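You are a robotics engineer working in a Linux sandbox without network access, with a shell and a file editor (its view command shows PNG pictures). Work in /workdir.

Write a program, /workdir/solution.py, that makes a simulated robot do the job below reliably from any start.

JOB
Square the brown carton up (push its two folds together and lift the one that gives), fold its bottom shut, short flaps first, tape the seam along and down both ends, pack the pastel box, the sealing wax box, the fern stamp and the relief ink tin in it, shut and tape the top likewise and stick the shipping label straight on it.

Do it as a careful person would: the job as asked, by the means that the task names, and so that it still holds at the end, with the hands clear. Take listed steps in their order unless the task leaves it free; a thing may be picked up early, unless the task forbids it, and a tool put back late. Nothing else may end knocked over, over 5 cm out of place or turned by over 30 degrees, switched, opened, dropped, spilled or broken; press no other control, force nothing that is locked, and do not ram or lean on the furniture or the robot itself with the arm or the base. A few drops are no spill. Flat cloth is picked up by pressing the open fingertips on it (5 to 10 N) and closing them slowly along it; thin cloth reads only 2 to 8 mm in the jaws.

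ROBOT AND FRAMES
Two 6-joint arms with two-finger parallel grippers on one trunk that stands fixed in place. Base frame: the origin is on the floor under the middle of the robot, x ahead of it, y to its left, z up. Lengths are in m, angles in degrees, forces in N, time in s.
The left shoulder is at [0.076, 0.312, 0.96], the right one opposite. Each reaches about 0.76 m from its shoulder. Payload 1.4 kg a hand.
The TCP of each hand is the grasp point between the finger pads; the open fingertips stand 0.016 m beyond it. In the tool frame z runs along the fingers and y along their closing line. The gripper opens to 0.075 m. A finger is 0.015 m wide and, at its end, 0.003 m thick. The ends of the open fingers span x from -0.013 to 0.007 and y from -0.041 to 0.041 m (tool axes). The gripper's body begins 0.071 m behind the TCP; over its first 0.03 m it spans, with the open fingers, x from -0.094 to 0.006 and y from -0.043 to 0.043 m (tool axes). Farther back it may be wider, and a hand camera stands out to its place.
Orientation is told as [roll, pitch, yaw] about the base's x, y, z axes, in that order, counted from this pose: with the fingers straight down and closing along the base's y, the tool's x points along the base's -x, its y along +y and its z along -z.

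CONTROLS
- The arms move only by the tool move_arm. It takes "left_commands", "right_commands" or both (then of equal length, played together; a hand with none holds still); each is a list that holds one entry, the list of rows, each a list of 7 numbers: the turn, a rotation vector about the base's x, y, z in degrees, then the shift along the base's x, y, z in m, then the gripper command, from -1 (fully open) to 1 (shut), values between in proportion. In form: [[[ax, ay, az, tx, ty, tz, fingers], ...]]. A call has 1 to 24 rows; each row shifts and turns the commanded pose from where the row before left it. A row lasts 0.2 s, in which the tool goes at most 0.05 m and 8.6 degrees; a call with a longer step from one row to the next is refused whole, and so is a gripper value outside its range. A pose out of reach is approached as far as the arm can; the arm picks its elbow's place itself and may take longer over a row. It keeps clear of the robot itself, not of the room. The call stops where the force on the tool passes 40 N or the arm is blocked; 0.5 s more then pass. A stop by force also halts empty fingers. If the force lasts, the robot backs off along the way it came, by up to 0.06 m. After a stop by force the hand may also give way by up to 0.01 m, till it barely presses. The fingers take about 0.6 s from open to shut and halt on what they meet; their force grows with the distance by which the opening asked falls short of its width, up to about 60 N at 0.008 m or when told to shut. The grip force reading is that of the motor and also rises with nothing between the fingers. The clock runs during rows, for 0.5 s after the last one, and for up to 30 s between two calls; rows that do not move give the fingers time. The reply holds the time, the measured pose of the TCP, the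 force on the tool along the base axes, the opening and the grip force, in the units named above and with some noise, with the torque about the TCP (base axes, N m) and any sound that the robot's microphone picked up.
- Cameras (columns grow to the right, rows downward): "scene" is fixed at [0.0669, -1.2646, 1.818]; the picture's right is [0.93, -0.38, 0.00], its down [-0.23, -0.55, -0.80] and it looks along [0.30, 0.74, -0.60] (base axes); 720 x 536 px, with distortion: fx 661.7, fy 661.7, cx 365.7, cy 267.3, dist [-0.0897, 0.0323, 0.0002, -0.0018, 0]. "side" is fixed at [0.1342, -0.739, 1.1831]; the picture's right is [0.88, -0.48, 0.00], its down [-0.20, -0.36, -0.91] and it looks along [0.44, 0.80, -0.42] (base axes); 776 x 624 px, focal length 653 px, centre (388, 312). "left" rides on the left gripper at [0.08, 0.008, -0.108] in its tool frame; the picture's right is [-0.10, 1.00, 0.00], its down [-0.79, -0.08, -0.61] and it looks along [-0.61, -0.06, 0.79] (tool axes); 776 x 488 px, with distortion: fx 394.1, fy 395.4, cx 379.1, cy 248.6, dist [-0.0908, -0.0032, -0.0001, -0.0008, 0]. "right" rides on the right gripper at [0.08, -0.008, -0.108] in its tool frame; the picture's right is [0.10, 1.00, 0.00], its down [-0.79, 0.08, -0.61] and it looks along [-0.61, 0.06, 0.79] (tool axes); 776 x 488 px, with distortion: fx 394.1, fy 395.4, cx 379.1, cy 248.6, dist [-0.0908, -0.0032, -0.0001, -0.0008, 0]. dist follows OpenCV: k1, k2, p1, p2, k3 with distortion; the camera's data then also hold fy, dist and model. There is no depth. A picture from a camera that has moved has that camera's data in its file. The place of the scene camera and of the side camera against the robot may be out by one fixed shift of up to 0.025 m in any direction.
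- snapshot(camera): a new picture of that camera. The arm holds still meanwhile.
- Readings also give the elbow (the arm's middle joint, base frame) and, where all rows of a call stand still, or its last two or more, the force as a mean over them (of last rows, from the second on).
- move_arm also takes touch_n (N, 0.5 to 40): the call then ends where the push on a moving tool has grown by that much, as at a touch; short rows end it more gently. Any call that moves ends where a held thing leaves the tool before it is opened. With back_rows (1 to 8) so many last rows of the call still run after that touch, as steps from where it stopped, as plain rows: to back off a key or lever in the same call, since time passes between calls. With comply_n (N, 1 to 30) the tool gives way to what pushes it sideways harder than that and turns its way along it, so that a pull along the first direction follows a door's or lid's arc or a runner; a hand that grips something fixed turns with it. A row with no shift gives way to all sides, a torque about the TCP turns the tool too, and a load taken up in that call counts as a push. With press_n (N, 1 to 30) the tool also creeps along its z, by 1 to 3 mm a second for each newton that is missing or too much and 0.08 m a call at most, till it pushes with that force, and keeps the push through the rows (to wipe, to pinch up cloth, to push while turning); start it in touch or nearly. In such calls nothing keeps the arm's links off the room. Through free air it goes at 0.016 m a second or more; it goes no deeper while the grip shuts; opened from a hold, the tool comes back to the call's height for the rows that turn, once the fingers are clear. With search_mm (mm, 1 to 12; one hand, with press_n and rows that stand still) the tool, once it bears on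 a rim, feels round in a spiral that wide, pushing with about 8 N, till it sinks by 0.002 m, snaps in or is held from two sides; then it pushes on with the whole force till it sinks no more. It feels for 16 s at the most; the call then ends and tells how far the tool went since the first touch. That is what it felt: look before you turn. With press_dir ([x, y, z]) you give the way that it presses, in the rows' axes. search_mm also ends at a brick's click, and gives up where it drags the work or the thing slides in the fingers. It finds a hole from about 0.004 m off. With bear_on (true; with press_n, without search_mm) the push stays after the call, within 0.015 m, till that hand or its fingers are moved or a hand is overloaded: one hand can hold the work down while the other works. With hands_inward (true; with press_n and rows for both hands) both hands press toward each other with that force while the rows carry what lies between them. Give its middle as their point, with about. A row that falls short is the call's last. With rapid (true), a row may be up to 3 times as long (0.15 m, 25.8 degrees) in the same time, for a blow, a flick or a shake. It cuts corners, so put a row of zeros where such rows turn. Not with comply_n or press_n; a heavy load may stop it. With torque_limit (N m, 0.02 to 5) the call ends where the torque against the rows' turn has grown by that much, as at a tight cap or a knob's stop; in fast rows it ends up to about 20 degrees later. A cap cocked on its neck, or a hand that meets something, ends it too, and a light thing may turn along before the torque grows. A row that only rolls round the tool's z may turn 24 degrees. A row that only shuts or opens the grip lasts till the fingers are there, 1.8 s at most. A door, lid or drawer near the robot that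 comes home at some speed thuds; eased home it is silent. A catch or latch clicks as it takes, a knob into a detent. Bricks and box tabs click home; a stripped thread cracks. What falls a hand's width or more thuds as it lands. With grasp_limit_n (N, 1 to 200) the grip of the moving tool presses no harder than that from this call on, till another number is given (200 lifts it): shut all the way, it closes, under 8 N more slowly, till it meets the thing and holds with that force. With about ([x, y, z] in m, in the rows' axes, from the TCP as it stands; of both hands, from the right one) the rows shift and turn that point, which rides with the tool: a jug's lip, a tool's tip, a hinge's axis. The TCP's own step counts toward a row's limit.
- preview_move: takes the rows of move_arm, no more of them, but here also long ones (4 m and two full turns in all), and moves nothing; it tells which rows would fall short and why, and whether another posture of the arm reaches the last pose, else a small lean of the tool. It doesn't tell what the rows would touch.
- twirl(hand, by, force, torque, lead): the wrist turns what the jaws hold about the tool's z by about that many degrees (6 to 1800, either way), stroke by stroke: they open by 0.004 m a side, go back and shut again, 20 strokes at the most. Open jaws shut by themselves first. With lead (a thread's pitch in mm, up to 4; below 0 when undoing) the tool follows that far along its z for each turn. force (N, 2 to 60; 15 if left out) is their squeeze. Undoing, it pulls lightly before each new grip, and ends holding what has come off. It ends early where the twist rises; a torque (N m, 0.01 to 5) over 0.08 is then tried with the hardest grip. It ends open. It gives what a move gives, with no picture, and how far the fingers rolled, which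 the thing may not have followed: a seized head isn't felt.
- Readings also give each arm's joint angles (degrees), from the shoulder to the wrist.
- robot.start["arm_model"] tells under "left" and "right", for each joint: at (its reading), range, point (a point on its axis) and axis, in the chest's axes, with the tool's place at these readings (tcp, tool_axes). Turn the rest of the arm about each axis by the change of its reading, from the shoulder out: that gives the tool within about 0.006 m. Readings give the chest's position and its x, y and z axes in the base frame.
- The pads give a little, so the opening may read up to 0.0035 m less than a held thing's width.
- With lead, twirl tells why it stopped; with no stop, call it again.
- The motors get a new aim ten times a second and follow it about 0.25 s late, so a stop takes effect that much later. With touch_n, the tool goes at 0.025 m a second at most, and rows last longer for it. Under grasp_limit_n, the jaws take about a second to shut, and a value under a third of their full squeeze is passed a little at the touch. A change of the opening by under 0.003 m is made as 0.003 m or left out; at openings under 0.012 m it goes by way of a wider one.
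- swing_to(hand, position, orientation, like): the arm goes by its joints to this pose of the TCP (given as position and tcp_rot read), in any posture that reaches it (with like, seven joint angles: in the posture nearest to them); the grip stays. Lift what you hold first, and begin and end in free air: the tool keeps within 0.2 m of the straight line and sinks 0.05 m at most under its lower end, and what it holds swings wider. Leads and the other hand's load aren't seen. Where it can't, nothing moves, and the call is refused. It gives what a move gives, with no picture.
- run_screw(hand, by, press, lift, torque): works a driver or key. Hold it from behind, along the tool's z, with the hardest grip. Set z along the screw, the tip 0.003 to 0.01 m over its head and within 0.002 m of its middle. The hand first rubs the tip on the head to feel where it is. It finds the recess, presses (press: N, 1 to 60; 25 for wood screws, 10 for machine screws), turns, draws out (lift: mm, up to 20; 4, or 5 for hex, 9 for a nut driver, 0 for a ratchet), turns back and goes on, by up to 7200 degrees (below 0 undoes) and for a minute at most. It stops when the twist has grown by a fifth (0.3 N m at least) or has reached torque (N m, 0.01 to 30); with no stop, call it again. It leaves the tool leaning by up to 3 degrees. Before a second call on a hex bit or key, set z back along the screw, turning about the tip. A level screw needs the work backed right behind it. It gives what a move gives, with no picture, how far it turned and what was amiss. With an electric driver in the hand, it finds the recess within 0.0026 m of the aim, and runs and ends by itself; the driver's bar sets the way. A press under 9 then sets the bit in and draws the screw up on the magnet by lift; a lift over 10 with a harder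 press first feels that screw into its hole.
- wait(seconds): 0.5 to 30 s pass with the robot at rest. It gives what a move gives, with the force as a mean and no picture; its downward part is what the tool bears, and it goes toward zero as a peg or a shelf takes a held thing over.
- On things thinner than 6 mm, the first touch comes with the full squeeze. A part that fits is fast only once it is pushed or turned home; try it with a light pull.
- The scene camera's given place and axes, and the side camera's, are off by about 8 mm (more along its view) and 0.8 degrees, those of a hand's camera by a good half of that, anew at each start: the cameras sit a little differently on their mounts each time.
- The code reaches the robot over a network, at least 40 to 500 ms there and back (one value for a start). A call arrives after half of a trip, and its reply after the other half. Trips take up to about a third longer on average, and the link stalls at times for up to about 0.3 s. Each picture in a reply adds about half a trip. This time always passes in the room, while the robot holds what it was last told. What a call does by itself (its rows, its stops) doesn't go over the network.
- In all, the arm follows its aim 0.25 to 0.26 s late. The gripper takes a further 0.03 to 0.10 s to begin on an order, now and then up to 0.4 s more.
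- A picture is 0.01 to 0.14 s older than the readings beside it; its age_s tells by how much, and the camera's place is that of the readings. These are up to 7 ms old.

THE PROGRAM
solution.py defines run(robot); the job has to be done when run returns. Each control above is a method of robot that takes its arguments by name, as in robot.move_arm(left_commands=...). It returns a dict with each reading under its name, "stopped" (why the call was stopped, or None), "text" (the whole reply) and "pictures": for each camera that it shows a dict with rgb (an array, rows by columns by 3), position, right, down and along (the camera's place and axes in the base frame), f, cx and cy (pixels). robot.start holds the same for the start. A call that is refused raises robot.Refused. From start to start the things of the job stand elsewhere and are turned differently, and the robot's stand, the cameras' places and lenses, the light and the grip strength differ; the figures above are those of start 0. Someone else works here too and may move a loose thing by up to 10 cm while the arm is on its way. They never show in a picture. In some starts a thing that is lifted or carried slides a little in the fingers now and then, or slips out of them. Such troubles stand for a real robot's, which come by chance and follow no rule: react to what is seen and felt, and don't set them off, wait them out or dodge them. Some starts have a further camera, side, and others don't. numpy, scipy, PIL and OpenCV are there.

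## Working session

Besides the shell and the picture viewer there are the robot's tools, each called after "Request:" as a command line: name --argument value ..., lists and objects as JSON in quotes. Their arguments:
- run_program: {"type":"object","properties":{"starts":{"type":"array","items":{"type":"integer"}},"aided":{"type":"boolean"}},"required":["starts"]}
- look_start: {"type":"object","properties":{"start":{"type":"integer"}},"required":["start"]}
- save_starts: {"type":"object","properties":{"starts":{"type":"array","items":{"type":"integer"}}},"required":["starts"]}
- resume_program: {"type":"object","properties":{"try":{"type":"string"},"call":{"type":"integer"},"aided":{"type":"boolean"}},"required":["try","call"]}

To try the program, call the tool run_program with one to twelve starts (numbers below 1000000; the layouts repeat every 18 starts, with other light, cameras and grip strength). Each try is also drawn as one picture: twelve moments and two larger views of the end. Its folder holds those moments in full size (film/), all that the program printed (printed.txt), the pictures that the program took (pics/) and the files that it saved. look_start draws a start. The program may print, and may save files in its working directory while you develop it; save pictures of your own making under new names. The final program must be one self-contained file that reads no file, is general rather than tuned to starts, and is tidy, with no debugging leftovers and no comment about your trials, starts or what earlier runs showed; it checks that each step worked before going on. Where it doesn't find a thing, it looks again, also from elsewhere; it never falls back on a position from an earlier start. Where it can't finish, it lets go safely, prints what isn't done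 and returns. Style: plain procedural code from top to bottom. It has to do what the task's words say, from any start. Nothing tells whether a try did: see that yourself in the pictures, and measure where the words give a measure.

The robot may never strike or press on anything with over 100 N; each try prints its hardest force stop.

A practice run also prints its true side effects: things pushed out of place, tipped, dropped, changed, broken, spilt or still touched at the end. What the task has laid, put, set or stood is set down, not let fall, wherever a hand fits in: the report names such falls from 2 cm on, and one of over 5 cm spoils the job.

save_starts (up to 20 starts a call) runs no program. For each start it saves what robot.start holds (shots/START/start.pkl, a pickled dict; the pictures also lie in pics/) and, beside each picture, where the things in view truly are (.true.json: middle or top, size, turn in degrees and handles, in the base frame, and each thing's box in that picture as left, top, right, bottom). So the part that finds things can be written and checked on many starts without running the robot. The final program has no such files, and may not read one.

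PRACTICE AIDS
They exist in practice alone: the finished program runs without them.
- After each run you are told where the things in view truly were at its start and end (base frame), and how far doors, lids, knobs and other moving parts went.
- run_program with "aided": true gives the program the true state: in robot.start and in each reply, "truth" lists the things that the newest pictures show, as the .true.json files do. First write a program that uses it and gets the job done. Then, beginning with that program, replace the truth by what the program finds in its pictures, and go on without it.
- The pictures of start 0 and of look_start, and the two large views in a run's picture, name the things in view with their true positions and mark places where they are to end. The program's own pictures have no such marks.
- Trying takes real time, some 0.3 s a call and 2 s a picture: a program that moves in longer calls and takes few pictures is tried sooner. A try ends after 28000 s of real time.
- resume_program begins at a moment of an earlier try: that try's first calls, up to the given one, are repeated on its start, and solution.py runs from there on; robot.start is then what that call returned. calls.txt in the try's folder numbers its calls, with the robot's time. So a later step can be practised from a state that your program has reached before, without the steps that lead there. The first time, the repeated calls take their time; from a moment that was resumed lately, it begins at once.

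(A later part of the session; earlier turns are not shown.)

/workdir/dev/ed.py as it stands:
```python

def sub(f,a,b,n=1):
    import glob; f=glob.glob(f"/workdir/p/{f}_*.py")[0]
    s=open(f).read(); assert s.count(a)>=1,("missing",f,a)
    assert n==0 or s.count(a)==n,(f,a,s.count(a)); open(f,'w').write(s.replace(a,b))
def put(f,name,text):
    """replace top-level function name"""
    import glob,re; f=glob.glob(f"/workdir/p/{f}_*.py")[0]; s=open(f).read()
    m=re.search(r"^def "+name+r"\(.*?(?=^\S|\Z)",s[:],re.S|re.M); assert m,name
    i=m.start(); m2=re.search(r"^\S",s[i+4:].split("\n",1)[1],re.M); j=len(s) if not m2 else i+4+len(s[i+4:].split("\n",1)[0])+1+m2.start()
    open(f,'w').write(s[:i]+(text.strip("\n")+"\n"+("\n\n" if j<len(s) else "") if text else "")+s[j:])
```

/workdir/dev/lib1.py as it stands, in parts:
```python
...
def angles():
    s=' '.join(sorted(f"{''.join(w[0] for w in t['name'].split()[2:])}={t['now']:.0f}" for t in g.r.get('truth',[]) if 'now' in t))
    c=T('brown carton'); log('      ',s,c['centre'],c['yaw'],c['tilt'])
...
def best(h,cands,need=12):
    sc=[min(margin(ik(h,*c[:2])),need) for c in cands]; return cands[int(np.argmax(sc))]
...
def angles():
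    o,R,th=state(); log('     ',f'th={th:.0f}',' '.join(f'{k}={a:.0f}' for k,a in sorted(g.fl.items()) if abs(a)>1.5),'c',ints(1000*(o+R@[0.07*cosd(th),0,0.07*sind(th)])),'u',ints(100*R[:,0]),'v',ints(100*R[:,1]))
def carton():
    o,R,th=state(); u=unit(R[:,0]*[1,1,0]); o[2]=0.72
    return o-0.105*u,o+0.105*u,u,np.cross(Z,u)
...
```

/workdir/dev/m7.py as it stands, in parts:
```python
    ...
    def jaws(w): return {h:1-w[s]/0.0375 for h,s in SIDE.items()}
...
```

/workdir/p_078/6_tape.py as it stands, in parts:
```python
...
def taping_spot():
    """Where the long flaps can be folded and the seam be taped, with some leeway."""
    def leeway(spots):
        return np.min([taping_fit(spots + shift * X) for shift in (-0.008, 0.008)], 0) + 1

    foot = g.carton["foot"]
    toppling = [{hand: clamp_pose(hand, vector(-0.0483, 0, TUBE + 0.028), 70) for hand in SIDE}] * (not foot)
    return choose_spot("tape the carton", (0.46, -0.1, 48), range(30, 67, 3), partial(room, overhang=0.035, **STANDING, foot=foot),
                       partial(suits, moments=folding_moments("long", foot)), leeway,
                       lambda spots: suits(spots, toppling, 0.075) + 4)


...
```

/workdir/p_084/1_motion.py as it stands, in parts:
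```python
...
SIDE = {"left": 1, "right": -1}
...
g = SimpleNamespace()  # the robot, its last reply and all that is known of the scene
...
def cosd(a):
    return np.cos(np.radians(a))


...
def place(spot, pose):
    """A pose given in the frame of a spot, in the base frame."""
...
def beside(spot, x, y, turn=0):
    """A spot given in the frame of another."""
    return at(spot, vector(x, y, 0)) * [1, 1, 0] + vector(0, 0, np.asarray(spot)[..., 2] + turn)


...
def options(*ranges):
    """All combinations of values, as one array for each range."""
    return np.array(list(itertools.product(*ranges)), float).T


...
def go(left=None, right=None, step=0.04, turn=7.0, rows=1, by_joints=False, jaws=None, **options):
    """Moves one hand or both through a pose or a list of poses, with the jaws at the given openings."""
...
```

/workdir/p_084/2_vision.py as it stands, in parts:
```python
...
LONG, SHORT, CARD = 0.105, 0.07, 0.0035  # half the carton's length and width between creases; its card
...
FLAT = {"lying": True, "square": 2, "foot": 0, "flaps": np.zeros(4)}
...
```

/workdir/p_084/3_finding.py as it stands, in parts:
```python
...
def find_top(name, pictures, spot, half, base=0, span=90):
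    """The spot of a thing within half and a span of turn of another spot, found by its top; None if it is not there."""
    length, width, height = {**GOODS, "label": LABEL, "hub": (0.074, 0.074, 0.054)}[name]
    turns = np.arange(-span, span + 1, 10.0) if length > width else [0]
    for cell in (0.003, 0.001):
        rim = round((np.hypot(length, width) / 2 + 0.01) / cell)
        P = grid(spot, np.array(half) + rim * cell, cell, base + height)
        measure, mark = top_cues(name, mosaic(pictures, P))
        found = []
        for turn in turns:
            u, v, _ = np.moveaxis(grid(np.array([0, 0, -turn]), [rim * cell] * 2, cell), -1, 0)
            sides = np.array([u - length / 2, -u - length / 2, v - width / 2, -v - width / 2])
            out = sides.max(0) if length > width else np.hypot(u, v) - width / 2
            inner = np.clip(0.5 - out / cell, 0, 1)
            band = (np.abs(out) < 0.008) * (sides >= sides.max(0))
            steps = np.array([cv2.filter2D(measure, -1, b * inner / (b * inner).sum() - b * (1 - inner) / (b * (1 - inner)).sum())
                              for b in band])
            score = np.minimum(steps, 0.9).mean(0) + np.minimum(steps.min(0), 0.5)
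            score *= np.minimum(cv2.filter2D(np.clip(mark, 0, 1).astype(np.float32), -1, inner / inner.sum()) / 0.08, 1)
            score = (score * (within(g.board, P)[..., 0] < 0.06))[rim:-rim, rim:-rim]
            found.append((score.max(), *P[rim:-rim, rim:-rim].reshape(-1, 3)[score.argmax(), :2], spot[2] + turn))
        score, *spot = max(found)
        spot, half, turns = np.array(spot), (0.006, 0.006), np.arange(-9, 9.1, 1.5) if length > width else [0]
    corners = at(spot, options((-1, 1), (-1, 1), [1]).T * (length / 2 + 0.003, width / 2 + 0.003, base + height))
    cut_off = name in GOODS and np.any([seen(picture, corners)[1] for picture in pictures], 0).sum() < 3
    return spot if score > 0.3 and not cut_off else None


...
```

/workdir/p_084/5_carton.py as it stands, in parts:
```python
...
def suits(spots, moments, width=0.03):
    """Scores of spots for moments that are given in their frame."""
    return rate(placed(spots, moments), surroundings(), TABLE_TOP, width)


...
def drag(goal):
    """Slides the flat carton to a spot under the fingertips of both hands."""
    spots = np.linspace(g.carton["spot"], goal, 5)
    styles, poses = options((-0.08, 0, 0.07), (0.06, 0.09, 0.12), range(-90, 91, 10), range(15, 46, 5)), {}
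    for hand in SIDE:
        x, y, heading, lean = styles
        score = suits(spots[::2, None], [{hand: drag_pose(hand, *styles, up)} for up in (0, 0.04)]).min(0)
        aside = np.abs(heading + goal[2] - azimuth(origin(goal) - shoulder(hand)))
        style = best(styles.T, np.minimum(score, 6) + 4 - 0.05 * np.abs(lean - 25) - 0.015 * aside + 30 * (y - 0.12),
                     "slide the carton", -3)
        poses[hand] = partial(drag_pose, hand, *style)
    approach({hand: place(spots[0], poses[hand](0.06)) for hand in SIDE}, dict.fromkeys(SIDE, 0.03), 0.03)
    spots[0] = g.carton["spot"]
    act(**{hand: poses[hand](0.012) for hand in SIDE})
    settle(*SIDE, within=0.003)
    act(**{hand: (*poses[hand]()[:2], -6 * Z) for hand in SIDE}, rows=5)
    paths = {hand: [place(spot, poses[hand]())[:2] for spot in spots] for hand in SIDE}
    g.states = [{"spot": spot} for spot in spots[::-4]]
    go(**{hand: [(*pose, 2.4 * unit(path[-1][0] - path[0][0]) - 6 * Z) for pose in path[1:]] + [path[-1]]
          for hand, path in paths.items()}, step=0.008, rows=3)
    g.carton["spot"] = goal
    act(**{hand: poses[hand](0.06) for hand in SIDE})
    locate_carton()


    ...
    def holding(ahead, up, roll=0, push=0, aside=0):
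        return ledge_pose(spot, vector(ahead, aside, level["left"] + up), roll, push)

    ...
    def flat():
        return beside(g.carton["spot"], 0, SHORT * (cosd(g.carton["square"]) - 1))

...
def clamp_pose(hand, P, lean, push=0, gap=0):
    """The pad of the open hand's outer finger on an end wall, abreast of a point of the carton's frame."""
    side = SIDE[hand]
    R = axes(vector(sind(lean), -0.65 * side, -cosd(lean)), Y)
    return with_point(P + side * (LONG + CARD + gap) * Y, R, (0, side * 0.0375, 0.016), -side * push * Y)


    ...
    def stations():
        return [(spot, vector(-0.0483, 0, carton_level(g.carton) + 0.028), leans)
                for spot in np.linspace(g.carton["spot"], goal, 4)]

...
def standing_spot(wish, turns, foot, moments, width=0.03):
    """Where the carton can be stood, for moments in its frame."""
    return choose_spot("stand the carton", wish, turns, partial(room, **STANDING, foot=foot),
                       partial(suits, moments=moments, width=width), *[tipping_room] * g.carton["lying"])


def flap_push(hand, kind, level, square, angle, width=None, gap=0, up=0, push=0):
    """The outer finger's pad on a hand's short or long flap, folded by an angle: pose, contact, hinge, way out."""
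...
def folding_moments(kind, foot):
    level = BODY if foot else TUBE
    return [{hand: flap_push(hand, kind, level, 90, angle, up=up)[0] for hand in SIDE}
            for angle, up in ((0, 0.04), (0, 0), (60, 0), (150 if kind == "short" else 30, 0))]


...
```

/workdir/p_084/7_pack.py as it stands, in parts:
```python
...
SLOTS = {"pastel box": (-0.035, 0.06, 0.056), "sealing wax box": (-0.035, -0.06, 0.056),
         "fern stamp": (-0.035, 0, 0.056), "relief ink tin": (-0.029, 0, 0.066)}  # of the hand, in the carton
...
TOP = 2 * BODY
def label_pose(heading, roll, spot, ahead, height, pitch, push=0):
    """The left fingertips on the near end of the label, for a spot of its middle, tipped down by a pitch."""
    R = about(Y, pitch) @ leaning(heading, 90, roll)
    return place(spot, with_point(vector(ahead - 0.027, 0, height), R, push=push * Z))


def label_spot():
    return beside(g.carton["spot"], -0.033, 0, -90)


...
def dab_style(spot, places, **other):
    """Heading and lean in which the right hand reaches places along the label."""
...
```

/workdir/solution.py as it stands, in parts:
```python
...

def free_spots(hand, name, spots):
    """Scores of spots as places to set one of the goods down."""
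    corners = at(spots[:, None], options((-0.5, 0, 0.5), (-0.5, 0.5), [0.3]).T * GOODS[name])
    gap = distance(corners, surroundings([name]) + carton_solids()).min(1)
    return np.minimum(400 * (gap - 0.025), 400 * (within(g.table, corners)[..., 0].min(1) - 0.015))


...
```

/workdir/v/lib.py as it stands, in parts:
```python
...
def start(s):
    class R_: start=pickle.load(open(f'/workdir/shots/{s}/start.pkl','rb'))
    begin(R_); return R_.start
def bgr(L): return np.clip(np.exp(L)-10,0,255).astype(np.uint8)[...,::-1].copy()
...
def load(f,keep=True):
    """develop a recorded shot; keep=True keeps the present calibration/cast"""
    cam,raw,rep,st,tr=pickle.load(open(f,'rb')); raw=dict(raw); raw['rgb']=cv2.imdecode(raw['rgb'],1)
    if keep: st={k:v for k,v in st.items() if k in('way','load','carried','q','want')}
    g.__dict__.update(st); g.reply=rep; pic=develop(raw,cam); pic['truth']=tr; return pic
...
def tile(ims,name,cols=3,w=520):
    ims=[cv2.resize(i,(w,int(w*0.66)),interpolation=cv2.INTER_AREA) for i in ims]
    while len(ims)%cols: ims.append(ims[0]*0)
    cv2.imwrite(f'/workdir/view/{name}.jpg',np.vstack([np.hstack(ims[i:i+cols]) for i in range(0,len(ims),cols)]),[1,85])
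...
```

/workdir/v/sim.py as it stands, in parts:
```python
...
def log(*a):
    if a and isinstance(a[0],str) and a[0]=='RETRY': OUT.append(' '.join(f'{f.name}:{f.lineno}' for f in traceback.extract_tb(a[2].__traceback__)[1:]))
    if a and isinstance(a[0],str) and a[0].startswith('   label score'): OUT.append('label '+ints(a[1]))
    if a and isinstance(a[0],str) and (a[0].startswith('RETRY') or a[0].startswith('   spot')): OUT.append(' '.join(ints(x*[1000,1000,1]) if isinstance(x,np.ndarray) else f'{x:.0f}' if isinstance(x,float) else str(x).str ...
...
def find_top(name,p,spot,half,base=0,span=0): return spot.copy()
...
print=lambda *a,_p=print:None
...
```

```bash
cd /workdir; awk 'length>120{print FILENAME": "FNR": "$0}' p/[1-8]*.py | grep -v "log(" | cut -c3-; sed -n 12,93p p/4_goods.py
```

```text
3_finding.py: 86:         for hand, (offset, shift, give, mount) in zip(SIDE, (np.split(part, (6, 9, 12)) for part in np.split(x[:36], 2))):
3_finding.py: 134:             steps = np.array([cv2.filter2D(measure, -1, b * inner / (b * inner).sum() - b * (1 - inner) / (b * (1 - inner)).sum())
4_goods.py: 134:     x, y, yaw = options(np.arange(0.24, 0.62, 0.025), np.arange(0.21, 0.56, 0.03) if hand == "left" else np.arange(-0.2, 0.1, 0.025),
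4_goods.py: 144:     spot = best(spots, np.where(score > 0, np.minimum(score, 6) + 6 - 12 * np.abs(spots[:, 1] - 0.3) - 0.02 * aside, -1), "set the " + name + " down")
5_carton.py: 107:     return choose_spot("square the carton up", g.carton["spot"], range(-45, 26, 5), partial(room, overhang=0.04, **FLAT),
5_carton.py: 163:     g.states = [{"spot": beside(flat(), 0, SHORT * (1 - cosd(angle))), "square": angle} for angle in (90, 65, 40, 18, 2)]
5_carton.py: 170:         go(left=[holding(ahead, up - 0.006, np.interp(angle, (0, 19, 95, 125), (0, 13, 13, 16)), 10, aside) for angle in angles],
5_carton.py: 276:     return suits(spots, [{hand: clamp_pose(hand, P + up * Z, lean, 0, gap)} for gap, up in ((0, 0), (0.022, 0.015))], 0.075)
5_carton.py: 380:         return {hand: place(g.carton["spot"], flap_push(hand, kind, level, square, angles[hand], jaws[hand], **options)[0])
5_carton.py: 419:     states = [{"square": 90, "flaps": np.r_[g.carton["flaps"][:2], shorts]} for shorts in ((92, 92), (0, 92), (92, 0), (0, 0))]
7_pack.py: 14:     moments = [{"left": packing_pose(slot, up, lean)} for slot in SLOTS.values() for up, lean in ((0, 0), (0.06, 0), (0.17, 14))]
7_pack.py: 66:         moments = [{"left": label_pose(*styles, *station)} for station in stations + [(label_spot(), 0, TOP + 0.012, 30)]]
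7_pack.py: 157:     dab = partial(dab_pose, spot, *dab_style(spot, [0.028], left=label_pose(*g.label, spot, 0, TOP + 0.012, 30)), 0.028, 0)
8_run.py: 63:     return standing_spot((0.44, -0.06, 0), range(-15, 16, 5), g.carton["foot"], folding_moments("short", g.carton["foot"]))
def grip_pose(name, spot, turn, lean, tilt, packing=False):
    """The hand on one of the goods: at its middle, or for packing high up and near one end."""
    length, _, height = GOODS[name]
    back = (length / 2 - 0.017) * (packing and name != "relief ink tin")
    tips = height - 0.011 if packing else max(height - 0.017, 0.005)
    R = leaning(0, lean) @ about(X, tilt)
    p = vector(-back, 0, tips + 0.016 * cosd(lean) + 0.007 * sind(lean) + 0.02 * np.abs(sind(tilt)))
    return place(spot + vector(0, 0, turn), (p, R))


def grips(hand, name, spot, packing=False):
    """Ways to grip one of the goods, as rows (turn, lean, tilt), and their scores for a spot or each of a stack."""
    tin = name == "relief ink tin"
    turns = range(0, 360, 15) if tin else np.add.outer((0, 180), [0] if packing else (-16, -8, 0, 8, 16)).ravel()
    if packing:
        turn, lean, tilt = options(turns, (0, 4) if tin else (17, 20, 23), [0])
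    else:
        turn, lean, tilt = options(np.r_[turns, (90, 270) * (name == "fern stamp")], np.r_[0:49:6, 52, 56],
                                   range(-18, 19, 6))
    pose = grip_pose(name, spot[..., None, :], turn, lean, tilt, packing)
    score = rate([{hand: pose}, {hand: raised(pose, 0.04)}], surroundings([name]), TABLE_TOP, jaws_for(name))
    doubt = 0.1 * np.abs(tilt) + 0.02 * lean + 0.1 * np.abs(wrap(turn, 90)) * (not tin)
    return np.c_[turn, lean, tilt], np.where(score > 0, np.maximum(np.minimum(score, 5) - doubt + 3, 0.1), score)


def jaws_for(name):
    return min(GOODS[name][1] + 0.028, 0.075)


def holds(hand, low, high):
    if not low < opening(hand) < high:
        raise Trouble("the hand does not hold what it should")


def pick(hand, name, packing=False):
    """Lifts one of the goods a little."""
    for _ in range(4):
        spot = g.goods[name]
        grip = best(*grips(hand, name, spot, packing), "grip the " + name)
        travel(**{hand: hover(hand, grip_pose(name, spot, *grip, packing))}, jaws={hand: jaws_for(name)})
        watch = g.want[hand]
        found = seek(partial(find_top, name), hand, spot, 0.13)
        found[2] = spot[2] + wrap(found[2] - spot[2], 180) * (name != "relief ink tin")
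        g.goods[name] = found
        if norm((found - spot) * [1, 1, 0.001]) < 0.015 and g.want[hand] is watch:
            break
    else:
        raise Trouble("the " + name + " is not where it was seen")
    pose = grip_pose(name, g.goods[name], *grip, packing)
    go(**{hand: raised(pose, 0.03)}, step=0.025)
    settle(hand, within=0.003)
    go(**{hand: pose}, step=0.012)
    go(jaws={hand: 0}, grasp_limit_n=18)
    length, width, _ = GOODS[name]
    holds(hand, width - 0.005, length + 0.003)
    g.held = SimpleNamespace(hand=hand, name=name, grip=grip, pose=pose, spot=g.goods.pop(name), width=opening(hand))
    go(**{hand: raised(pose, 0.035)}, step=0.015)


def hover(hand, pose):
    """A pose from which the camera sees what the hand would grip at another, leaning no more than reach demands."""
    out = np.cross(unit((pose[0] - shoulder(hand)) * [1, 1, 0]), Z)
    p, R = pose[0] + 0.088 * unit(Z - 2 * pose[1][:, 2]), about(out, np.arange(0, 40, 3.0)) @ pose[1]
    return p, R[np.argmax(np.minimum(ease(hand, (p, R)), 5))]


def carry(pose):
    """Takes what is held through free air."""
    length, width, _ = GOODS[g.held.name]
    g.carried[g.held.hand] = np.array([(x, 0, 0.012, width / 2) for x in (-length / 3, length / 3)])
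    travel(**{g.held.hand: pose})


def let_go():
    """Opens the hand that has one of the goods, if that is still in it."""
    hand, width = g.held.hand, g.held.width
    holds(hand, width - 0.006, 1)
    g.held, g.carried[hand] = None, np.zeros((0, 4))
    go(jaws={hand: min(width + 0.014, 0.075)}, rows=3, grasp_limit_n=200)


def set_down(spot, pose):
```

```bash
cd /workdir; cat > /tmp/e.py <<'E'
exec(open('/workdir/dev/ed.py').read())
sub(3,'''        for hand, (offset, shift, give, mount) in zip(SIDE, (np.split(part, (6, 9, 12)) for part in np.split(x[:36], 2))):
''','''        for hand, part in zip(SIDE, np.split(x[:36], 2)):
            offset, shift, give, mount = np.split(part, (6, 9, 12))
''')
sub(3,'''            band = (np.abs(out) < 0.008) * (sides >= sides.max(0))
            steps = np.array([cv2.filter2D(measure, -1, b * inner / (b * inner).sum() - b * (1 - inner) / (b * (1 - inner)).sum())
                              for b in band])
''','''            bands = (np.abs(out) < 0.008) * (sides >= sides.max(0))
            steps = np.array([cv2.filter2D(measure, -1, inside / inside.sum() - outside / outside.sum())
                              for inside, outside in zip(bands * inner, bands * (1 - inner))])
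''')
sub(4,'def free_spots(hand, name, spots)','def free_spots(name, spots)')
sub(4,'free_spots(hand, name, spots)','free_spots(name, spots)')
sub(4,'''    x, y, yaw = options(np.arange(0.24, 0.62, 0.025), np.arange(0.21, 0.56, 0.03) if hand == "left" else np.arange(-0.2, 0.1, 0.025),
                        (-30, -15, 0, 15, 30))
''','''    across = np.arange(0.21, 0.56, 0.03) if hand == "left" else np.arange(-0.2, 0.1, 0.025)
    x, y, yaw = options(np.arange(0.24, 0.62, 0.025), across, (-30, -15, 0, 15, 30))
''')
sub(4,'''    spot = best(spots, np.where(score > 0, np.minimum(score, 6) + 6 - 12 * np.abs(spots[:, 1] - 0.3) - 0.02 * aside, -1), "set the " + name + " down")
''','''    rank = np.minimum(score, 6) + 6 - 12 * np.abs(spots[:, 1] - 0.3) - 0.02 * aside
    spot = best(spots, np.where(score > 0, rank, -1), "set the " + name + " down")
''')
sub(5,'''range(-45, 26, 5), partial(room, overhang=0.04, **FLAT),
''','''range(-45, 26, 5),
                       partial(room, overhang=0.04, **FLAT),
''')
sub(5,'''    g.states = [{"spot": beside(flat(), 0, SHORT * (1 - cosd(angle))), "square": angle} for angle in (90, 65, 40, 18, 2)]''',
'''    g.states = [{"spot": beside(flat(), 0, SHORT * (1 - cosd(angle))), "square": angle}
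                for angle in (90, 65, 40, 18, 2)]''')
sub(5,'''        go(left=[holding(ahead, up - 0.006, np.interp(angle, (0, 19, 95, 125), (0, 13, 13, 16)), 10, aside) for angle in angles],
''','''        rolls = np.interp(angles, (0, 19, 95, 125), (0, 13, 13, 16))
        go(left=[holding(ahead, up - 0.006, roll, 10, aside) for roll in rolls],
''')
sub(5,'''    return suits(spots, [{hand: clamp_pose(hand, P + up * Z, lean, 0, gap)} for gap, up in ((0, 0), (0.022, 0.015))], 0.075)''',
'''    moments = [{hand: clamp_pose(hand, P + up * Z, lean, 0, gap)} for gap, up in ((0, 0), (0.022, 0.015))]
    return suits(spots, moments, 0.075)''')
sub(5,'''        return {hand: place(g.carton["spot"], flap_push(hand, kind, level, square, angles[hand], jaws[hand], **options)[0])
                for hand in SIDE}''','''        pushes = {hand: flap_push(hand, kind, level, square, angles[hand], jaws[hand], **options) for hand in SIDE}
        return {hand: place(g.carton["spot"], pushes[hand][0]) for hand in SIDE}''')
sub(5,'''    states = [{"square": 90, "flaps": np.r_[g.carton["flaps"][:2], shorts]} for shorts in ((92, 92), (0, 92), (92, 0), (0, 0))]''',
'''    states = [{"square": 90, "flaps": np.r_[g.carton["flaps"][:2], shorts]}
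              for shorts in ((92, 92), (0, 92), (92, 0), (0, 0))]''')
sub(5,'x, y, heading, lean = styles','_, y, heading, lean = styles')
sub(7,'''for slot in SLOTS.values() for up, lean in ((0, 0), (0.06, 0), (0.17, 14))]''','''for slot in SLOTS.values()
               for up, lean in ((0, 0), (0.06, 0), (0.17, 14))]''')
sub(7,'''        moments = [{"left": label_pose(*styles, *station)} for station in stations + [(label_spot(), 0, TOP + 0.012, 30)]]
''','''        stations.append((label_spot(), 0, TOP + 0.012, 30))
        moments = [{"left": label_pose(*styles, *station)} for station in stations]
''')
sub(7,'''    dab = partial(dab_pose, spot, *dab_style(spot, [0.028], left=label_pose(*g.label, spot, 0, TOP + 0.012, 30)), 0.028, 0)
''','''    style = dab_style(spot, [0.028], left=label_pose(*g.label, spot, 0, TOP + 0.012, 30))
    dab = partial(dab_pose, spot, *style, 0.028, 0)
''')
sub(8,'''    return standing_spot((0.44, -0.06, 0), range(-15, 16, 5), g.carton["foot"], folding_moments("short", g.carton["foot"]))''',
'''    foot = g.carton["foot"]
    return standing_spot((0.44, -0.06, 0), range(-15, 16, 5), foot, folding_moments("short", foot))''')
E
python3 /tmp/e.py; dev/mk final; python3 dev/lint.py; cat > /tmp/a.py <<'E'
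exec(open('/workdir/v/lib.py').read())
start(0); D=SimpleNamespace(); log=print
L=open('/workdir/runs/084_start73/log.txt').read().split('\n')
n=[int(l.split()[1]) for l,m in zip(L,L[1:]) if m.startswith('   label [')][0]
pic=load(f'/workdir/runs/084_start73/shot{n:03d}.pkl',False); print(find_top('label',[pic],g.feeder,(0.04,0.04),span=50),[l[:40] for l in L if l.startswith('   label [')])
E
python3 /tmp/a.py; (python3 v/sim.py 2 > /tmp/s15.txt 2>&1 &) ; python3 v/sim.py 3 > /tmp/s4.txt 2>&1; sleep 1; cat /tmp/s4.txt /tmp/s15.txt; dev/go 66
```

```text
unused globals []
long []
2321 lines
[  0.571   0.155 -27.   ] ["   label [  0.571   0.155 -27.   ] {'cen"]
--- 3 t=1232 calls=468 pics=141 cpu=169
  fold_short_flaps[57s] arms4@fold_short_flaps:426
  fold_long_flaps[46s] arms13@swing_flaps:413
  fold_short_flaps[59s] arms3@fold_short_flaps:426
  fold_long_flaps[48s] arms14@swing_flaps:413
  label -23,-2,-9,-4,-4,-12,-5,-23,-10,-23,-23,-23,-23,-23
  DONE
--- 2 t=1201 calls=456 pics=135 cpu=159
  fold_short_flaps[57s] arms4@fold_short_flaps:426
  fold_long_flaps[46s] arms9@swing_flaps:413
  fold_short_flaps[59s] arms3@fold_short_flaps:426
  fold_long_flaps[48s] arms14@swing_flaps:413
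  label 10,10,10,10,10,8,10,-2,7,-23,0,-23,-23,-23
  DONE
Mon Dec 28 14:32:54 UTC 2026
```

Request:
run_program --starts '[75,83,74,77]'

```text
start 75: the program ran to its end; ended at 1386 s after 709 calls; force stops 0; side effects: none; picture: runs/085_start75/film.png
truly, at the start (base frame, m): brown carton middle [0.488, -0.261, 0.722], turned -93.0 degrees; pastel box middle [0.567, -0.066, 0.731], turned -58.0 degrees; brown carton inside top [0.443, -0.258, 0.793], turned -93.0 degrees; sealing wax box middle [0.445, -0.05, 0.73], turned -168.0 degrees; fern stamp middle [0.546, 0.064, 0.732], turned -73.0 degrees; relief ink tin middle [0.717, -0.138, 0.737], turned 14.0 degrees; shipping label middle [0.702, -0.001, 0.795], turned -103.0 degrees; brown carton left bottom flap middle [0.407, -0.221, 0.728], turned to 0.0 degrees (shut 90.0, open 0.0); brown carton front bottom flap middle [0.401, -0.256, 0.722], turned to 0.0 degrees (shut 90.0, open 0.0); brown carton back bottom flap middle [0.394, -0.396, 0.731], turned to 0.0 degrees (shut 90.0, open 0.0); brown carton left wall middle [0.489, -0.226, 0.728], turned to 2.0 degrees (shut 90.0, open 0.0); brown carton right bottom flap middle [0.396, -0.431, 0.724], turned to -0.0 degrees (shut 90.0, open 0.0); brown carton back wall middle [0.48, -0.4, 0.731], turned to 178.0 degrees (shut 90.0, open 0.0); brown carton right wall middle [0.478, -0.436, 0.724], turned to 2.0 degrees (shut 90.0, open 0.0); brown carton left top flap middle [0.572, -0.23, 0.728], turned to 0.0 degrees (shut 90.0, open 0.0); brown carton front top flap middle [0.574, -0.265, 0.722], turned to 0.0 degrees (shut 90.0, open 0.0)
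truly, at the end (base frame, m): brown carton middle [0.513, -0.087, 0.772], turned -46.0 degrees; pastel box middle [0.412, -0.105, 0.738], turned 48.0 degrees; brown carton inside top [0.462, -0.137, 0.728], turned -46.0 degrees; sealing wax box middle [0.494, -0.202, 0.737], turned -139.0 degrees; fern stamp middle [0.442, -0.159, 0.735], turned -45.0 degrees; relief ink tin middle [0.448, -0.15, 0.765], turned 46.0 degrees; shipping label middle [0.702, -0.001, 0.795], turned -103.0 degrees; brown carton back top flap middle [0.435, -0.172, 0.844], turned to 53.2 degrees (shut 90.0, open 0.0); brown carton right top flap middle [0.513, -0.192, 0.82], turned to 88.7 degrees (shut 90.0, open 0.0); brown carton right wall middle [0.539, -0.216, 0.772], turned to 87.2 degrees (shut 90.0, open 0.0); brown carton back wall middle [0.415, -0.192, 0.772], turned to 92.8 degrees (shut 90.0, open 0.0); red tape gun middle [0.657, -0.317, 0.749], turned 126.0 degrees; brown carton left top flap middle [0.416, -0.088, 0.82], turned to 89.2 degrees (shut 90.0, open 0.0); brown carton front top flap middle [0.493, -0.107, 0.845], turned to 52.4 degrees (shut 90.0, open 0.0); brown carton left wall middle [0.39, -0.063, 0.772], turned to 87.2 degrees (shut 90.0, open 0.0); brown carton right bottom flap middle [0.513, -0.192, 0.725], turned to 89.7 degrees (shut 90.0, open 0.0)
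truly, parts that move: brown carton left bottom flap turns from 90 (shut) to 0 (open) degrees: 0 at the start, 0 to 145.7 on the way, 89.7 at the end; brown carton front bottom flap turns from 90 (shut) to 0 (open) degrees: 0 at the start, -2.6 to 90.3 on the way, 90 at the end; brown carton back bottom flap turns from 90 (shut) to 0 (open) degrees: 0 at the start, -9.2 to 90.3 on the way, 90 at the end; brown carton left wall turns from 90 (shut) to 0 (open) degrees: 2 at the start, 2 to 135 on the way, 87.2 at the end; brown carton right bottom flap turns from 90 (shut) to 0 (open) degrees: -0 at the start, -0.1 to 145.7 on the way, 89.7 at the end; brown carton back wall turns from 90 (shut) to 0 (open) degrees: 178 at the start, 45 to 178 on the way, 92.8 at the end; brown carton right wall turns from 90 (shut) to 0 (open) degrees: 2 at the start, 2 to 135 on the way, 87.2 at the end; brown carton left top flap turns from 90 (shut) to 0 (open) degrees: 0 at the start, -1.5 to 147.2 on the way, 89.2 at the end
shut and tape: the gun has slid in the fingers
While withdrawing: an arm fell short of its way: stopped in row 13 (right hand): the held thing left the tool; the commanded pose is now the measured one
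shut and tape: a thing is not in sight
shut and tape: a thing is not in sight
shut and tape: a thing is not in sight
Giving up: shut and tape
Not done: shutting and taping its top, sticking the label on

start 83: the program ran to its end; ended at 1369 s after 685 calls; force stops 0; side effects: none; picture: runs/085_start83/film.png
truly, at the start (base frame, m): brown carton middle [0.335, -0.116, 0.722], turned -71.0 degrees; pastel box middle [0.259, 0.16, 0.731], turned -81.0 degrees; brown carton inside top [0.293, -0.13, 0.793], turned -71.0 degrees; sealing wax box middle [0.442, 0.176, 0.73], turned 179.0 degrees; fern stamp middle [0.441, 0.078, 0.732], turned 97.0 degrees; relief ink tin middle [0.255, 0.062, 0.737], turned 93.0 degrees; shipping label middle [0.526, 0.093, 0.795], turned -90.0 degrees; brown carton back wall middle [0.38, -0.248, 0.731], turned to 178.0 degrees (shut 90.0, open 0.0); brown carton back bottom flap middle [0.298, -0.276, 0.731], turned to 0.0 degrees (shut 90.0, open 0.0); brown carton right wall middle [0.392, -0.282, 0.724], turned to 2.0 degrees (shut 90.0, open 0.0); brown carton front bottom flap middle [0.253, -0.144, 0.722], turned to 0.0 degrees (shut 90.0, open 0.0); brown carton left wall middle [0.323, -0.083, 0.728], turned to 2.0 degrees (shut 90.0, open 0.0); brown carton back top flap middle [0.462, -0.22, 0.731], turned to 0.0 degrees (shut 90.0, open 0.0); brown carton right bottom flap middle [0.314, -0.308, 0.724], turned to -0.0 degrees (shut 90.0, open 0.0); brown carton left bottom flap middle [0.245, -0.109, 0.728], turned to 0.0 degrees (shut 90.0, open 0.0); brown carton front top flap middle [0.416, -0.088, 0.722], turned to 0.0 degrees (shut 90.0, open 0.0)
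truly, at the end (base frame, m): brown carton middle [0.495, -0.149, 0.773], turned -50.0 degrees; pastel box middle [0.391, -0.159, 0.738], turned 46.0 degrees; brown carton inside top [0.44, -0.195, 0.728], turned -50.0 degrees; sealing wax box middle [0.466, -0.259, 0.737], turned -143.0 degrees; fern stamp middle [0.424, -0.211, 0.735], turned 129.0 degrees; relief ink tin middle [0.421, -0.213, 0.765], turned 134.0 degrees; shipping label middle [0.409, -0.216, 0.825], turned -139.0 degrees; brown carton back top flap middle [0.416, -0.223, 0.823], turned to 90.0 degrees (shut 90.0, open 0.0); brown carton back wall middle [0.389, -0.246, 0.772], turned to 92.8 degrees (shut 90.0, open 0.0); brown carton right top flap middle [0.486, -0.253, 0.819], turned to 89.8 degrees (shut 90.0, open 0.0); brown carton left top flap middle [0.398, -0.141, 0.819], turned to 89.8 degrees (shut 90.0, open 0.0); brown carton front top flap middle [0.468, -0.172, 0.823], turned to 90.1 degrees (shut 90.0, open 0.0); brown carton right wall middle [0.51, -0.279, 0.772], turned to 87.2 degrees (shut 90.0, open 0.0); brown carton back bottom flap middle [0.416, -0.223, 0.722], turned to 90.0 degrees (shut 90.0, open 0.0); brown carton left wall middle [0.374, -0.115, 0.772], turned to 87.2 degrees (shut 90.0, open 0.0); brown carton right bottom flap middle [0.486, -0.253, 0.725], turned to 89.7 degrees (shut 90.0, open 0.0)
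truly, parts that move: brown carton back wall turns from 90 (shut) to 0 (open) degrees: 178 at the start, 45 to 178 on the way, 92.8 at the end; brown carton back bottom flap turns from 90 (shut) to 0 (open) degrees: 0 at the start, -10.7 to 90.3 on the way, 90 at the end; brown carton right wall turns from 90 (shut) to 0 (open) degrees: 2 at the start, 2 to 135 on the way, 87.2 at the end; brown carton front bottom flap turns from 90 (shut) to 0 (open) degrees: 0 at the start, -5.4 to 90.3 on the way, 90 at the end; brown carton left wall turns from 90 (shut) to 0 (open) degrees: 2 at the start, 2 to 135 on the way, 87.2 at the end; brown carton back top flap turns from 90 (shut) to 0 (open) degrees: 0 at the start, -0.9 to 90.4 on the way, 90 at the end; brown carton right bottom flap turns from 90 (shut) to 0 (open) degrees: -0 at the start, -0 to 144.9 on the way, 89.7 at the end; brown carton left bottom flap turns from 90 (shut) to 0 (open) degrees: 0 at the start, 0 to 146.2 on the way, 89.7 at the end
The job is done.

start 74: the program ran to its end; ended at 1493 s after 733 calls; force stops 0; side effects: none; picture: runs/085_start74/film.png
truly, at the start (base frame, m): brown carton middle [0.47, -0.221, 0.722], turned -73.0 degrees; pastel box middle [0.46, 0.016, 0.731], turned -102.0 degrees; brown carton inside top [0.428, -0.234, 0.793], turned -73.0 degrees; sealing wax box middle [0.575, -0.017, 0.73], turned 123.0 degrees; fern stamp middle [0.59, 0.076, 0.732], turned 62.0 degrees; relief ink tin middle [0.707, -0.158, 0.737], turned 98.0 degrees; shipping label middle [0.672, 0.034, 0.795], turned -95.0 degrees; brown carton front bottom flap middle [0.388, -0.246, 0.722], turned to 0.0 degrees (shut 90.0, open 0.0); brown carton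 back bottom flap middle [0.43, -0.38, 0.731], turned to 0.0 degrees (shut 90.0, open 0.0); brown carton left bottom flap middle [0.381, -0.212, 0.728], turned to 0.0 degrees (shut 90.0, open 0.0); brown carton back wall middle [0.512, -0.354, 0.731], turned to 178.0 degrees (shut 90.0, open 0.0); brown carton left wall middle [0.46, -0.187, 0.728], turned to 2.0 degrees (shut 90.0, open 0.0); brown carton right bottom flap middle [0.444, -0.412, 0.724], turned to -0.0 degrees (shut 90.0, open 0.0); brown carton right wall middle [0.523, -0.388, 0.724], turned to 2.0 degrees (shut 90.0, open 0.0); brown carton front top flap middle [0.553, -0.195, 0.722], turned to 0.0 degrees (shut 90.0, open 0.0); brown carton left top flap middle [0.539, -0.162, 0.728], turned to 0.0 degrees (shut 90.0, open 0.0)
truly, at the end (base frame, m): brown carton middle [0.502, -0.089, 0.773], turned -48.0 degrees; pastel box middle [0.393, -0.11, 0.738], turned -132.0 degrees; brown carton inside top [0.448, -0.137, 0.728], turned -48.0 degrees; sealing wax box middle [0.478, -0.202, 0.737], turned -142.0 degrees; fern stamp middle [0.436, -0.162, 0.735], turned 128.0 degrees; relief ink tin middle [0.435, -0.16, 0.765], turned 139.0 degrees; shipping label middle [0.417, -0.169, 0.825], turned -140.0 degrees; brown carton back top flap middle [0.426, -0.166, 0.823], turned to 90.0 degrees (shut 90.0, open 0.0); brown carton back wall middle [0.399, -0.19, 0.772], turned to 92.8 degrees (shut 90.0, open 0.0); brown carton right top flap middle [0.497, -0.194, 0.819], turned to 89.9 degrees (shut 90.0, open 0.0); brown carton left top flap middle [0.404, -0.086, 0.819], turned to 89.9 degrees (shut 90.0, open 0.0); brown carton front top flap middle [0.475, -0.113, 0.823], turned to 90.2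 degrees (shut 90.0, open 0.0); brown carton right wall middle [0.522, -0.219, 0.772], turned to 87.2 degrees (shut 90.0, open 0.0); brown carton back bottom flap middle [0.426, -0.166, 0.722], turned to 89.9 degrees (shut 90.0, open 0.0); brown carton left wall middle [0.379, -0.06, 0.772], turned to 87.2 degrees (shut 90.0, open 0.0); brown carton right bottom flap middle [0.497, -0.193, 0.726], turned to 89.7 degrees (shut 90.0, open 0.0)
truly, parts that move: brown carton front bottom flap turns from 90 (shut) to 0 (open) degrees: 0 at the start, -1.4 to 90.4 on the way, 89.9 at the end; brown carton back bottom flap turns from 90 (shut) to 0 (open) degrees: 0 at the start, -6.7 to 90.3 on the way, 89.9 at the end; brown carton left bottom flap turns from 90 (shut) to 0 (open) degrees: 0 at the start, 0 to 145.3 on the way, 89.7 at the end; brown carton back wall turns from 90 (shut) to 0 (open) degrees: 178 at the start, 45 to 178 on the way, 92.8 at the end; brown carton left wall turns from 90 (shut) to 0 (open) degrees: 2 at the start, 2 to 135 on the way, 87.2 at the end; brown carton right bottom flap turns from 90 (shut) to 0 (open) degrees: -0 at the start, -0.1 to 145.6 on the way, 89.7 at the end; brown carton right wall turns from 90 (shut) to 0 (open) degrees: 2 at the start, 2 to 135 on the way, 87.2 at the end; brown carton front top flap turns from 90 (shut) to 0 (open) degrees: 0 at the start, -9.8 to 90.3 on the way, 90.2 at the end
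The job is done.

start 77: the program ran to its end; ended at 1503 s after 723 calls; force stops 0; side effects: none; picture: runs/085_start77/film.png
truly, at the start (base frame, m): brown carton middle [0.385, -0.046, 0.722], turned -63.0 degrees; pastel box middle [0.332, 0.282, 0.731], turned 164.0 degrees; brown carton inside top [0.346, -0.067, 0.793], turned -63.0 degrees; sealing wax box middle [0.414, 0.158, 0.73], turned -97.0 degrees; fern stamp middle [0.436, 0.252, 0.732], turned 176.0 degrees; relief ink tin middle [0.506, 0.142, 0.737], turned -107.0 degrees; shipping label middle [0.585, 0.188, 0.795], turned -85.0 degrees; brown carton left bottom flap middle [0.296, -0.053, 0.728], turned to 0.0 degrees (shut 90.0, open 0.0); brown carton front bottom flap middle [0.308, -0.086, 0.722], turned to 0.0 degrees (shut 90.0, open 0.0); brown carton left wall middle [0.369, -0.015, 0.728], turned to 2.0 degrees (shut 90.0, open 0.0); brown carton back bottom flap middle [0.373, -0.21, 0.731], turned to 0.0 degrees (shut 90.0, open 0.0); brown carton back wall middle [0.449, -0.171, 0.731], turned to 178.0 degrees (shut 90.0, open 0.0); brown carton right bottom flap middle [0.392, -0.24, 0.724], turned to -0.0 degrees (shut 90.0, open 0.0); brown carton left top flap middle [0.442, 0.023, 0.728], turned to 0.0 degrees (shut 90.0, open 0.0); brown carton front top flap middle [0.462, -0.007, 0.722], turned to 0.0 degrees (shut 90.0, open 0.0); brown carton right wall middle [0.465, -0.202, 0.724], turned to 2.0 degrees (shut 90.0, open 0.0)
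truly, at the end (base frame, m): brown carton middle [0.488, -0.092, 0.773], turned -49.0 degrees; pastel box middle [0.381, -0.109, 0.738], turned -133.0 degrees; brown carton inside top [0.434, -0.14, 0.728], turned -49.0 degrees; sealing wax box middle [0.459, -0.208, 0.737], turned -142.0 degrees; fern stamp middle [0.436, 0.252, 0.732], turned 176.0 degrees; relief ink tin middle [0.411, -0.163, 0.741], turned 68.0 degrees; shipping label middle [0.409, -0.166, 0.825], turned -137.0 degrees; brown carton back wall middle [0.384, -0.192, 0.772], turned to 92.8 degrees (shut 90.0, open 0.0); brown carton back top flap middle [0.411, -0.168, 0.823], turned to 89.9 degrees (shut 90.0, open 0.0); red tape gun middle [0.525, -0.442, 0.749], turned 8.0 degrees; brown carton right top flap middle [0.482, -0.197, 0.819], turned to 89.9 degrees (shut 90.0, open 0.0); brown carton right wall middle [0.506, -0.223, 0.772], turned to 87.2 degrees (shut 90.0, open 0.0); label feeder middle [0.623, 0.191, 0.757], turned -85.0 degrees; brown carton back bottom flap middle [0.411, -0.168, 0.722], turned to 89.9 degrees (shut 90.0, open 0.0); brown carton left wall middle [0.366, -0.062, 0.772], turned to 87.2 degrees (shut 90.0, open 0.0); brown carton left top flap middle [0.39, -0.088, 0.819], turned to 89.9 degrees (shut 90.0, open 0.0)
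truly, parts that move: brown carton left bottom flap turns from 90 (shut) to 0 (open) degrees: 0 at the start, 0 to 145.7 on the way, 89.7 at the end; brown carton front bottom flap turns from 90 (shut) to 0 (open) degrees: 0 at the start, -4.2 to 90.3 on the way, 89.9 at the end; brown carton left wall turns from 90 (shut) to 0 (open) degrees: 2 at the start, 2 to 135 on the way, 87.2 at the end; brown carton back bottom flap turns from 90 (shut) to 0 (open) degrees: 0 at the start, -11.6 to 90.3 on the way, 89.9 at the end; brown carton back wall turns from 90 (shut) to 0 (open) degrees: 178 at the start, 45 to 178 on the way, 92.8 at the end; brown carton right bottom flap turns from 90 (shut) to 0 (open) degrees: -0 at the start, -1.3 to 144.6 on the way, 89.7 at the end; brown carton left top flap turns from 90 (shut) to 0 (open) degrees: 0 at the start, -4.3 to 145.1 on the way, 89.9 at the end; brown carton front top flap turns from 90 (shut) to 0 (open) degrees: 0 at the start, -9 to 90.3 on the way, 90.2 at the end
pack: the hand does not hold what it should
The job is done.
```

```bash
cd /workdir; awk '/^== .*pack fern/{p=1} /^== .*pack relief/{p=0} p' runs/085_start77/log.txt | grep -v "^    [a-z~^]\|^     *[~^]" | cut -c1-170; awk '/^== .*tape_seam/{n++} n>=2' runs/085_start75/log.txt | grep -v "^    [a-z~^]\|^     *[~^]\|^  File\|   fit" | cut -c1-170 | head -75
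```

```text
== 16 pack fern stamp t=958.5 real=1470
t959.8 L 372,-55,979 e0,-3,-2/0 F0,0,0 m7 w49.6 
t963.8 L 429,225,834 e-1,2,-3/0 F-1,0,3 m17 
   shot 109 left
t965.8 L 438,222,798 e3,-18,18/5 F2,4,-10 m21 
t966.8 L 438,222,795 e3,-19,15/6 F4,8,-17 m21 
t968.0 L 438,220,795 e3,-21,14/6 F3,8,-13 m21 
t969.5 L 438,221,795 e3,-19,14/6 F4,10,-16 m21 
t971.1 L 439,203,782 e4,-38,31/12 F6,9,-29 m21 
t972.4 L 441,199,781 e6,-42,30/12 F6,9,-28 m21 w56.6 
t973.8 L 440,233,805 e5,-7,19/3 F3,7,-7 m21 w35.6 
t975.6 L 468,245,876 e2,10,0/3 F0,0,1 m21 w7.2 
t979.8 L 369,7,955 e-1,0,-1/0 F0,0,-1 m5 
   shot 110 left
   shot 111 right
   shot 112 scene
   fit [87 78 44] [70 24 13] 0.51
   fit [82 75 48] [54 36 27] 0.57
   LOCATED 406,14,1 sq92 fl0,0,0,0 moved6
t984.4 L 373,12,944 e2,-2,-2/0 F0,0,-1 m6 
t986.8 L 372,13,799 e1,-1,-2/0 F0,0,0 m22 
t988.3 L 372,13,775 e1,-1,-1/0 F0,0,0 m23 
   low fern stamp [0. 0. 0.] 0
FAIL Traceback (most recent call last):
  File "solution.py", line 2421, in wrapped
  File "solution.py", line 2069, in pack
  File "solution.py", line 1203, in let_go
  File "solution.py", line 1158, in holds
<run_path>.Trouble: the hand does not hold what it should

RETRY pack the hand does not hold what it should
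t989.5 L 372,13,774 e0,0,0/0 F0,0,-1 m23 
t991.5 L 388,29,825 e-2,-2,-4/1 F0,0,1 m19 
t992.6 R 291,-302,994 e1,-1,0/0 F0,0,0 m21 
t993.8 R 292,-302,994 e1,-1,1/0 F0,0,0 m21 
t995.7 R 293,-333,1040 e2,1,-4/1 F-1,0,2 m10 
t998.9 L 289,301,985 e-1,1,-5/1 F0,0,3 m19 
t1000.3 R 293,-300,991 e3,0,1/0 F0,0,-2 m21 
t1002.9 L 296,90,1080 e0,-1,-3/1 F0,1,1 m14 
   shot 113 left
   shot 114 right
   shot 115 scene
   fit [106 113  52] [81 68 31] 0.66
   fit [106 113  51] [95 60 30] 0.69
   LOCATED 407,51,-2 sq94 fl0,0,0,0 moved37
== 17 pack fern stamp t=1002.9 real=1524
== 22 tape_seam  t=1151.7 real=1844
t1164.6 R 402,-696,815 e0,-1,-1/0 F0,0,0 m8 w59.9 
   shot 141 right
   gun fit [50] [48] [ 0.586  0.425 -0.072]
t1167.0 R 399,-695,741 e-1,1,0/0 F0,0,0 m7 w59.9 
t1169.0 R 399,-696,741 e-1,0,0/1 F0,0,0 m7 w21.8 
   shot 142 right
   roll shift 4.200000000000078 0.5366688
t1171.1 R 396,-697,801 e0,0,-5/0 F0,0,-1 m8 w21.8 
t1174.0 L 425,-100,911 e1,-1,-2/0 F0,0,0 m12 
   shot 143 left
   shot 144 right
   shot 145 scene
   LOCATED 465,-139,46 sq93 fl52,52,90,90 moved1
t1177.9 L 422,-96,864 e-2,3,-9/1 F0,0,0 m17 
t1179.3 L 423,-96,859 e-1,3,-7/1 F0,0,-4 m17 w56.8 
t1180.6 L 422,-96,850 e-2,3,-7/2 F0,-1,-7 m18 w43.7 
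t1181.8 L 421,-96,837 e-3,3,-6/2 F0,-1,-9 m19 w43.4 
t1183.0 L 421,-95,837 e-3,4,-7/2 F0,-1,-12 m19 w43.4 
t1190.8 R 669,-327,938 e1,1,3/1 F0,0,-1 m13 w21.8 
t1191.8 R 669,-329,913 e-2,1,1/0 F0,0,0 m12 w21.8 
      roller -1,-131,0 
   shot 146 right
   roll shift 5.60000000000007 0.64160466
FAIL Traceback (most recent call last):
<run_path>.Trouble: the gun has slid in the fingers

RETRY shut_and_tape the gun has slid in the fingers
t1193.1 L 422,-97,841 e1,-1,4/0 F1,-1,-3 m20 w44.0 
t1194.4 L 423,-98,842 e2,-2,5/1 F1,-1,-3 m20 w55.7 
t1197.7 L 437,-78,883 e-2,-1,-8/1 F-1,1,3 m15 w56.0 
t1198.8 R 668,-330,914 e-1,0,0/0 F0,0,0 m13 w21.8 
t1202.3 R 667,-370,965 e-2,-1,5/0 F0,0,-1 m2 w21.8 
t1203.9 R 664,-368,1033 e-2,-1,5/1 F0,0,0 m2 w21.8 
   TEXT ['heard: thud', 'stopped in row 13 (right hand): the held thing left the tool; the commanded pose is now the measured one']
t1207.2 R 609,-525,943 e0,0,0/0 F0,1,-3 m7 
t1210.6 L 290,300,991 e0,0,1/0 F0,0,-1 m18 
t1214.1 R 137,-511,997 e-2,5,7/1 F0,4,-9 m20 
   SWING right
t1215.8 R 136,-511,996 e-3,5,6/1 F0,3,-6 m20 
t1218.7 L 348,-40,1028 e-6,3,-5/1 F0,1,2 m14 
   shot 147 left
   shot 148 right
   shot 149 scene
   LOCATED 468,-139,44 sq92 fl52,54,90,90 moved3
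t1231.2 R 412,-703,832 e16,-6,26/6 F1,0,-3 m8 
t1232.5 R 413,-702,787 e17,-5,26/5 F0,0,-3 m8 
t1234.0 R 413,-703,763 e18,-6,24/5 F0,0,-3 m8 
t1235.2 R 398,-693,743 e2,4,2/1 F0,0,0 m8 
t1236.9 R 398,-693,743 e2,4,2/1 F0,0,-1 m8 w59.9 
t1238.3 R 398,-694,815 e3,2,-1/1 F0,0,-1 m8 w59.9 
   spot tape the carton [ 0.47  -0.14  44.414] 4.885025247389943
== 23 tape_seam  t=1238.3 real=1966
t1241.8 R 400,-697,819 e1,-1,3/0 F0,0,-1 m7 w59.9 
   shot 150 right
   gun fit [49] [0] [0. 0. 0.]
   shot 151 right
t1245.4 R 411,-562,1094 e-4,2,-1/0 F0,0,0 m11 w59.9 
   shot 152 right
t1256.0 R 349,-534,819 e-4,1,-4/1 F0,1,1 m18 w59.9 
   shot 153 right
   shot 154 scene
t1259.3 R 336,-535,1031 e-4,0,0/0 F-1,2,1 m28 w59.9 
   shot 155 right
t1263.0 R 106,-617,991 e-2,0,-3/1 F0,0,2 m11 w59.9 
   shot 156 right
t1267.8 R 272,-463,949 e-1,0,2/0 F5,-1,-2 m19 w59.9 
   shot 157 right
t1271.0 R 496,-401,992 e0,4,-1/0 F0,0,1 m9 w59.9 
   shot 158 right
   shot 159 scene
FAIL Traceback (most recent call last):
<run_path>.Trouble: a thing is not in sight

RETRY shut_and_tape a thing is not in sight
```

```bash
cd /workdir; sed -n '/^def park/,$p' p/2_vision.py; grep -n "^def opening" -A3 p/1_motion.py; cat > /tmp/a.py <<'E'
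exec(open('/workdir/v/lib.py').read())
start(0); D=SimpleNamespace(); log=print
ims=[]
for run,n in (('085_start75',149),('085_start75',154),('085_start75',158),('085_start77',109),('085_start77',112),('085_start77',115)):
    pic=load(f'/workdir/runs/{run}/shot{n:03d}.pkl',False); ims.append(bgr(pic['log'])); print(n,g.reply['right_grip_width'],g.jaws,g.gun,g.stand,g.home, g.carton['spot'], {k:v.round(3).tolist() for k,v in g.goods.items()})
tile(ims,'t2',3,620)
E
python3 /tmp/a.py
```

```text
def park(*hands):
    """Draws hands back toward their shoulders, out of the scene camera's way."""
    sight = g.eye + np.linspace(0.3, 1, 30)[:, None] * ([0.44, -0.08, 0.8] - g.eye)
    goals = {}
    for hand in hands:
        heading = SIDE[hand] * np.arange(0, 71, 10.0)
        p, R = shoulder(hand) + apply(about(Z, heading), [0.23, 0, 0.03]), leaning(heading, 10)
        gap = norm(balls(hand, (p, R))[0][:, :, None] - sight).min((1, 2))
        gap = np.minimum(np.minimum(gap, 0.3), 8 * clearance(hand, (p, R), everything()))
        best = np.argmax(gap - 0.0005 * np.abs(heading))
        goals[hand] = p[best], R[best]
    travel(**goals, jaws=dict.fromkeys(hands, 0.075))
255:def opening(hand):
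256-    return g.reply[hand + "_grip_width"]
257-
258-
149 0.075 {'left': 0.075, 'right': 0.075} None [ 0.303 -0.719 13.296] [ 0.422 -0.68  18.264] [ 0.466 -0.14  45.448] {}
154 0.0599 {'left': 0.075, 'right': 0.06} [ 0.303 -0.719 13.296] [ 0.303 -0.719 13.296] [ 0.422 -0.68  18.264] [ 0.468 -0.139 44.414] {}
158 0.0599 {'left': 0.075, 'right': 0.06} [ 0.303 -0.719 13.296] [ 0.303 -0.719 13.296] [ 0.422 -0.68  18.264] [ 0.468 -0.139 44.414] {}
109 0.0748 {'left': 0.072, 'right': 0.075} [ 0.398 -0.664 59.273] [ 0.398 -0.664 59.273] [ 0.37  -0.476  8.233] [0.405 0.008 0.908] {'fern stamp': [0.432, 0.252, 86.5], 'relief ink tin': [0.515, 0.3, 30.0]}
112 0.0748 {'left': 0, 'right': 0.075} [ 0.398 -0.664 59.273] [ 0.398 -0.664 59.273] [ 0.37  -0.476  8.233] [0.405 0.008 0.908] {'relief ink tin': [0.515, 0.3, 30.0]}
115 0.0748 {'left': 0.075, 'right': 0.075} [ 0.398 -0.664 59.273] [ 0.398 -0.664 59.273] [ 0.37  -0.476  8.233] [0.406 0.014 0.851] {'relief ink tin': [0.515, 0.3, 30.0]}
```

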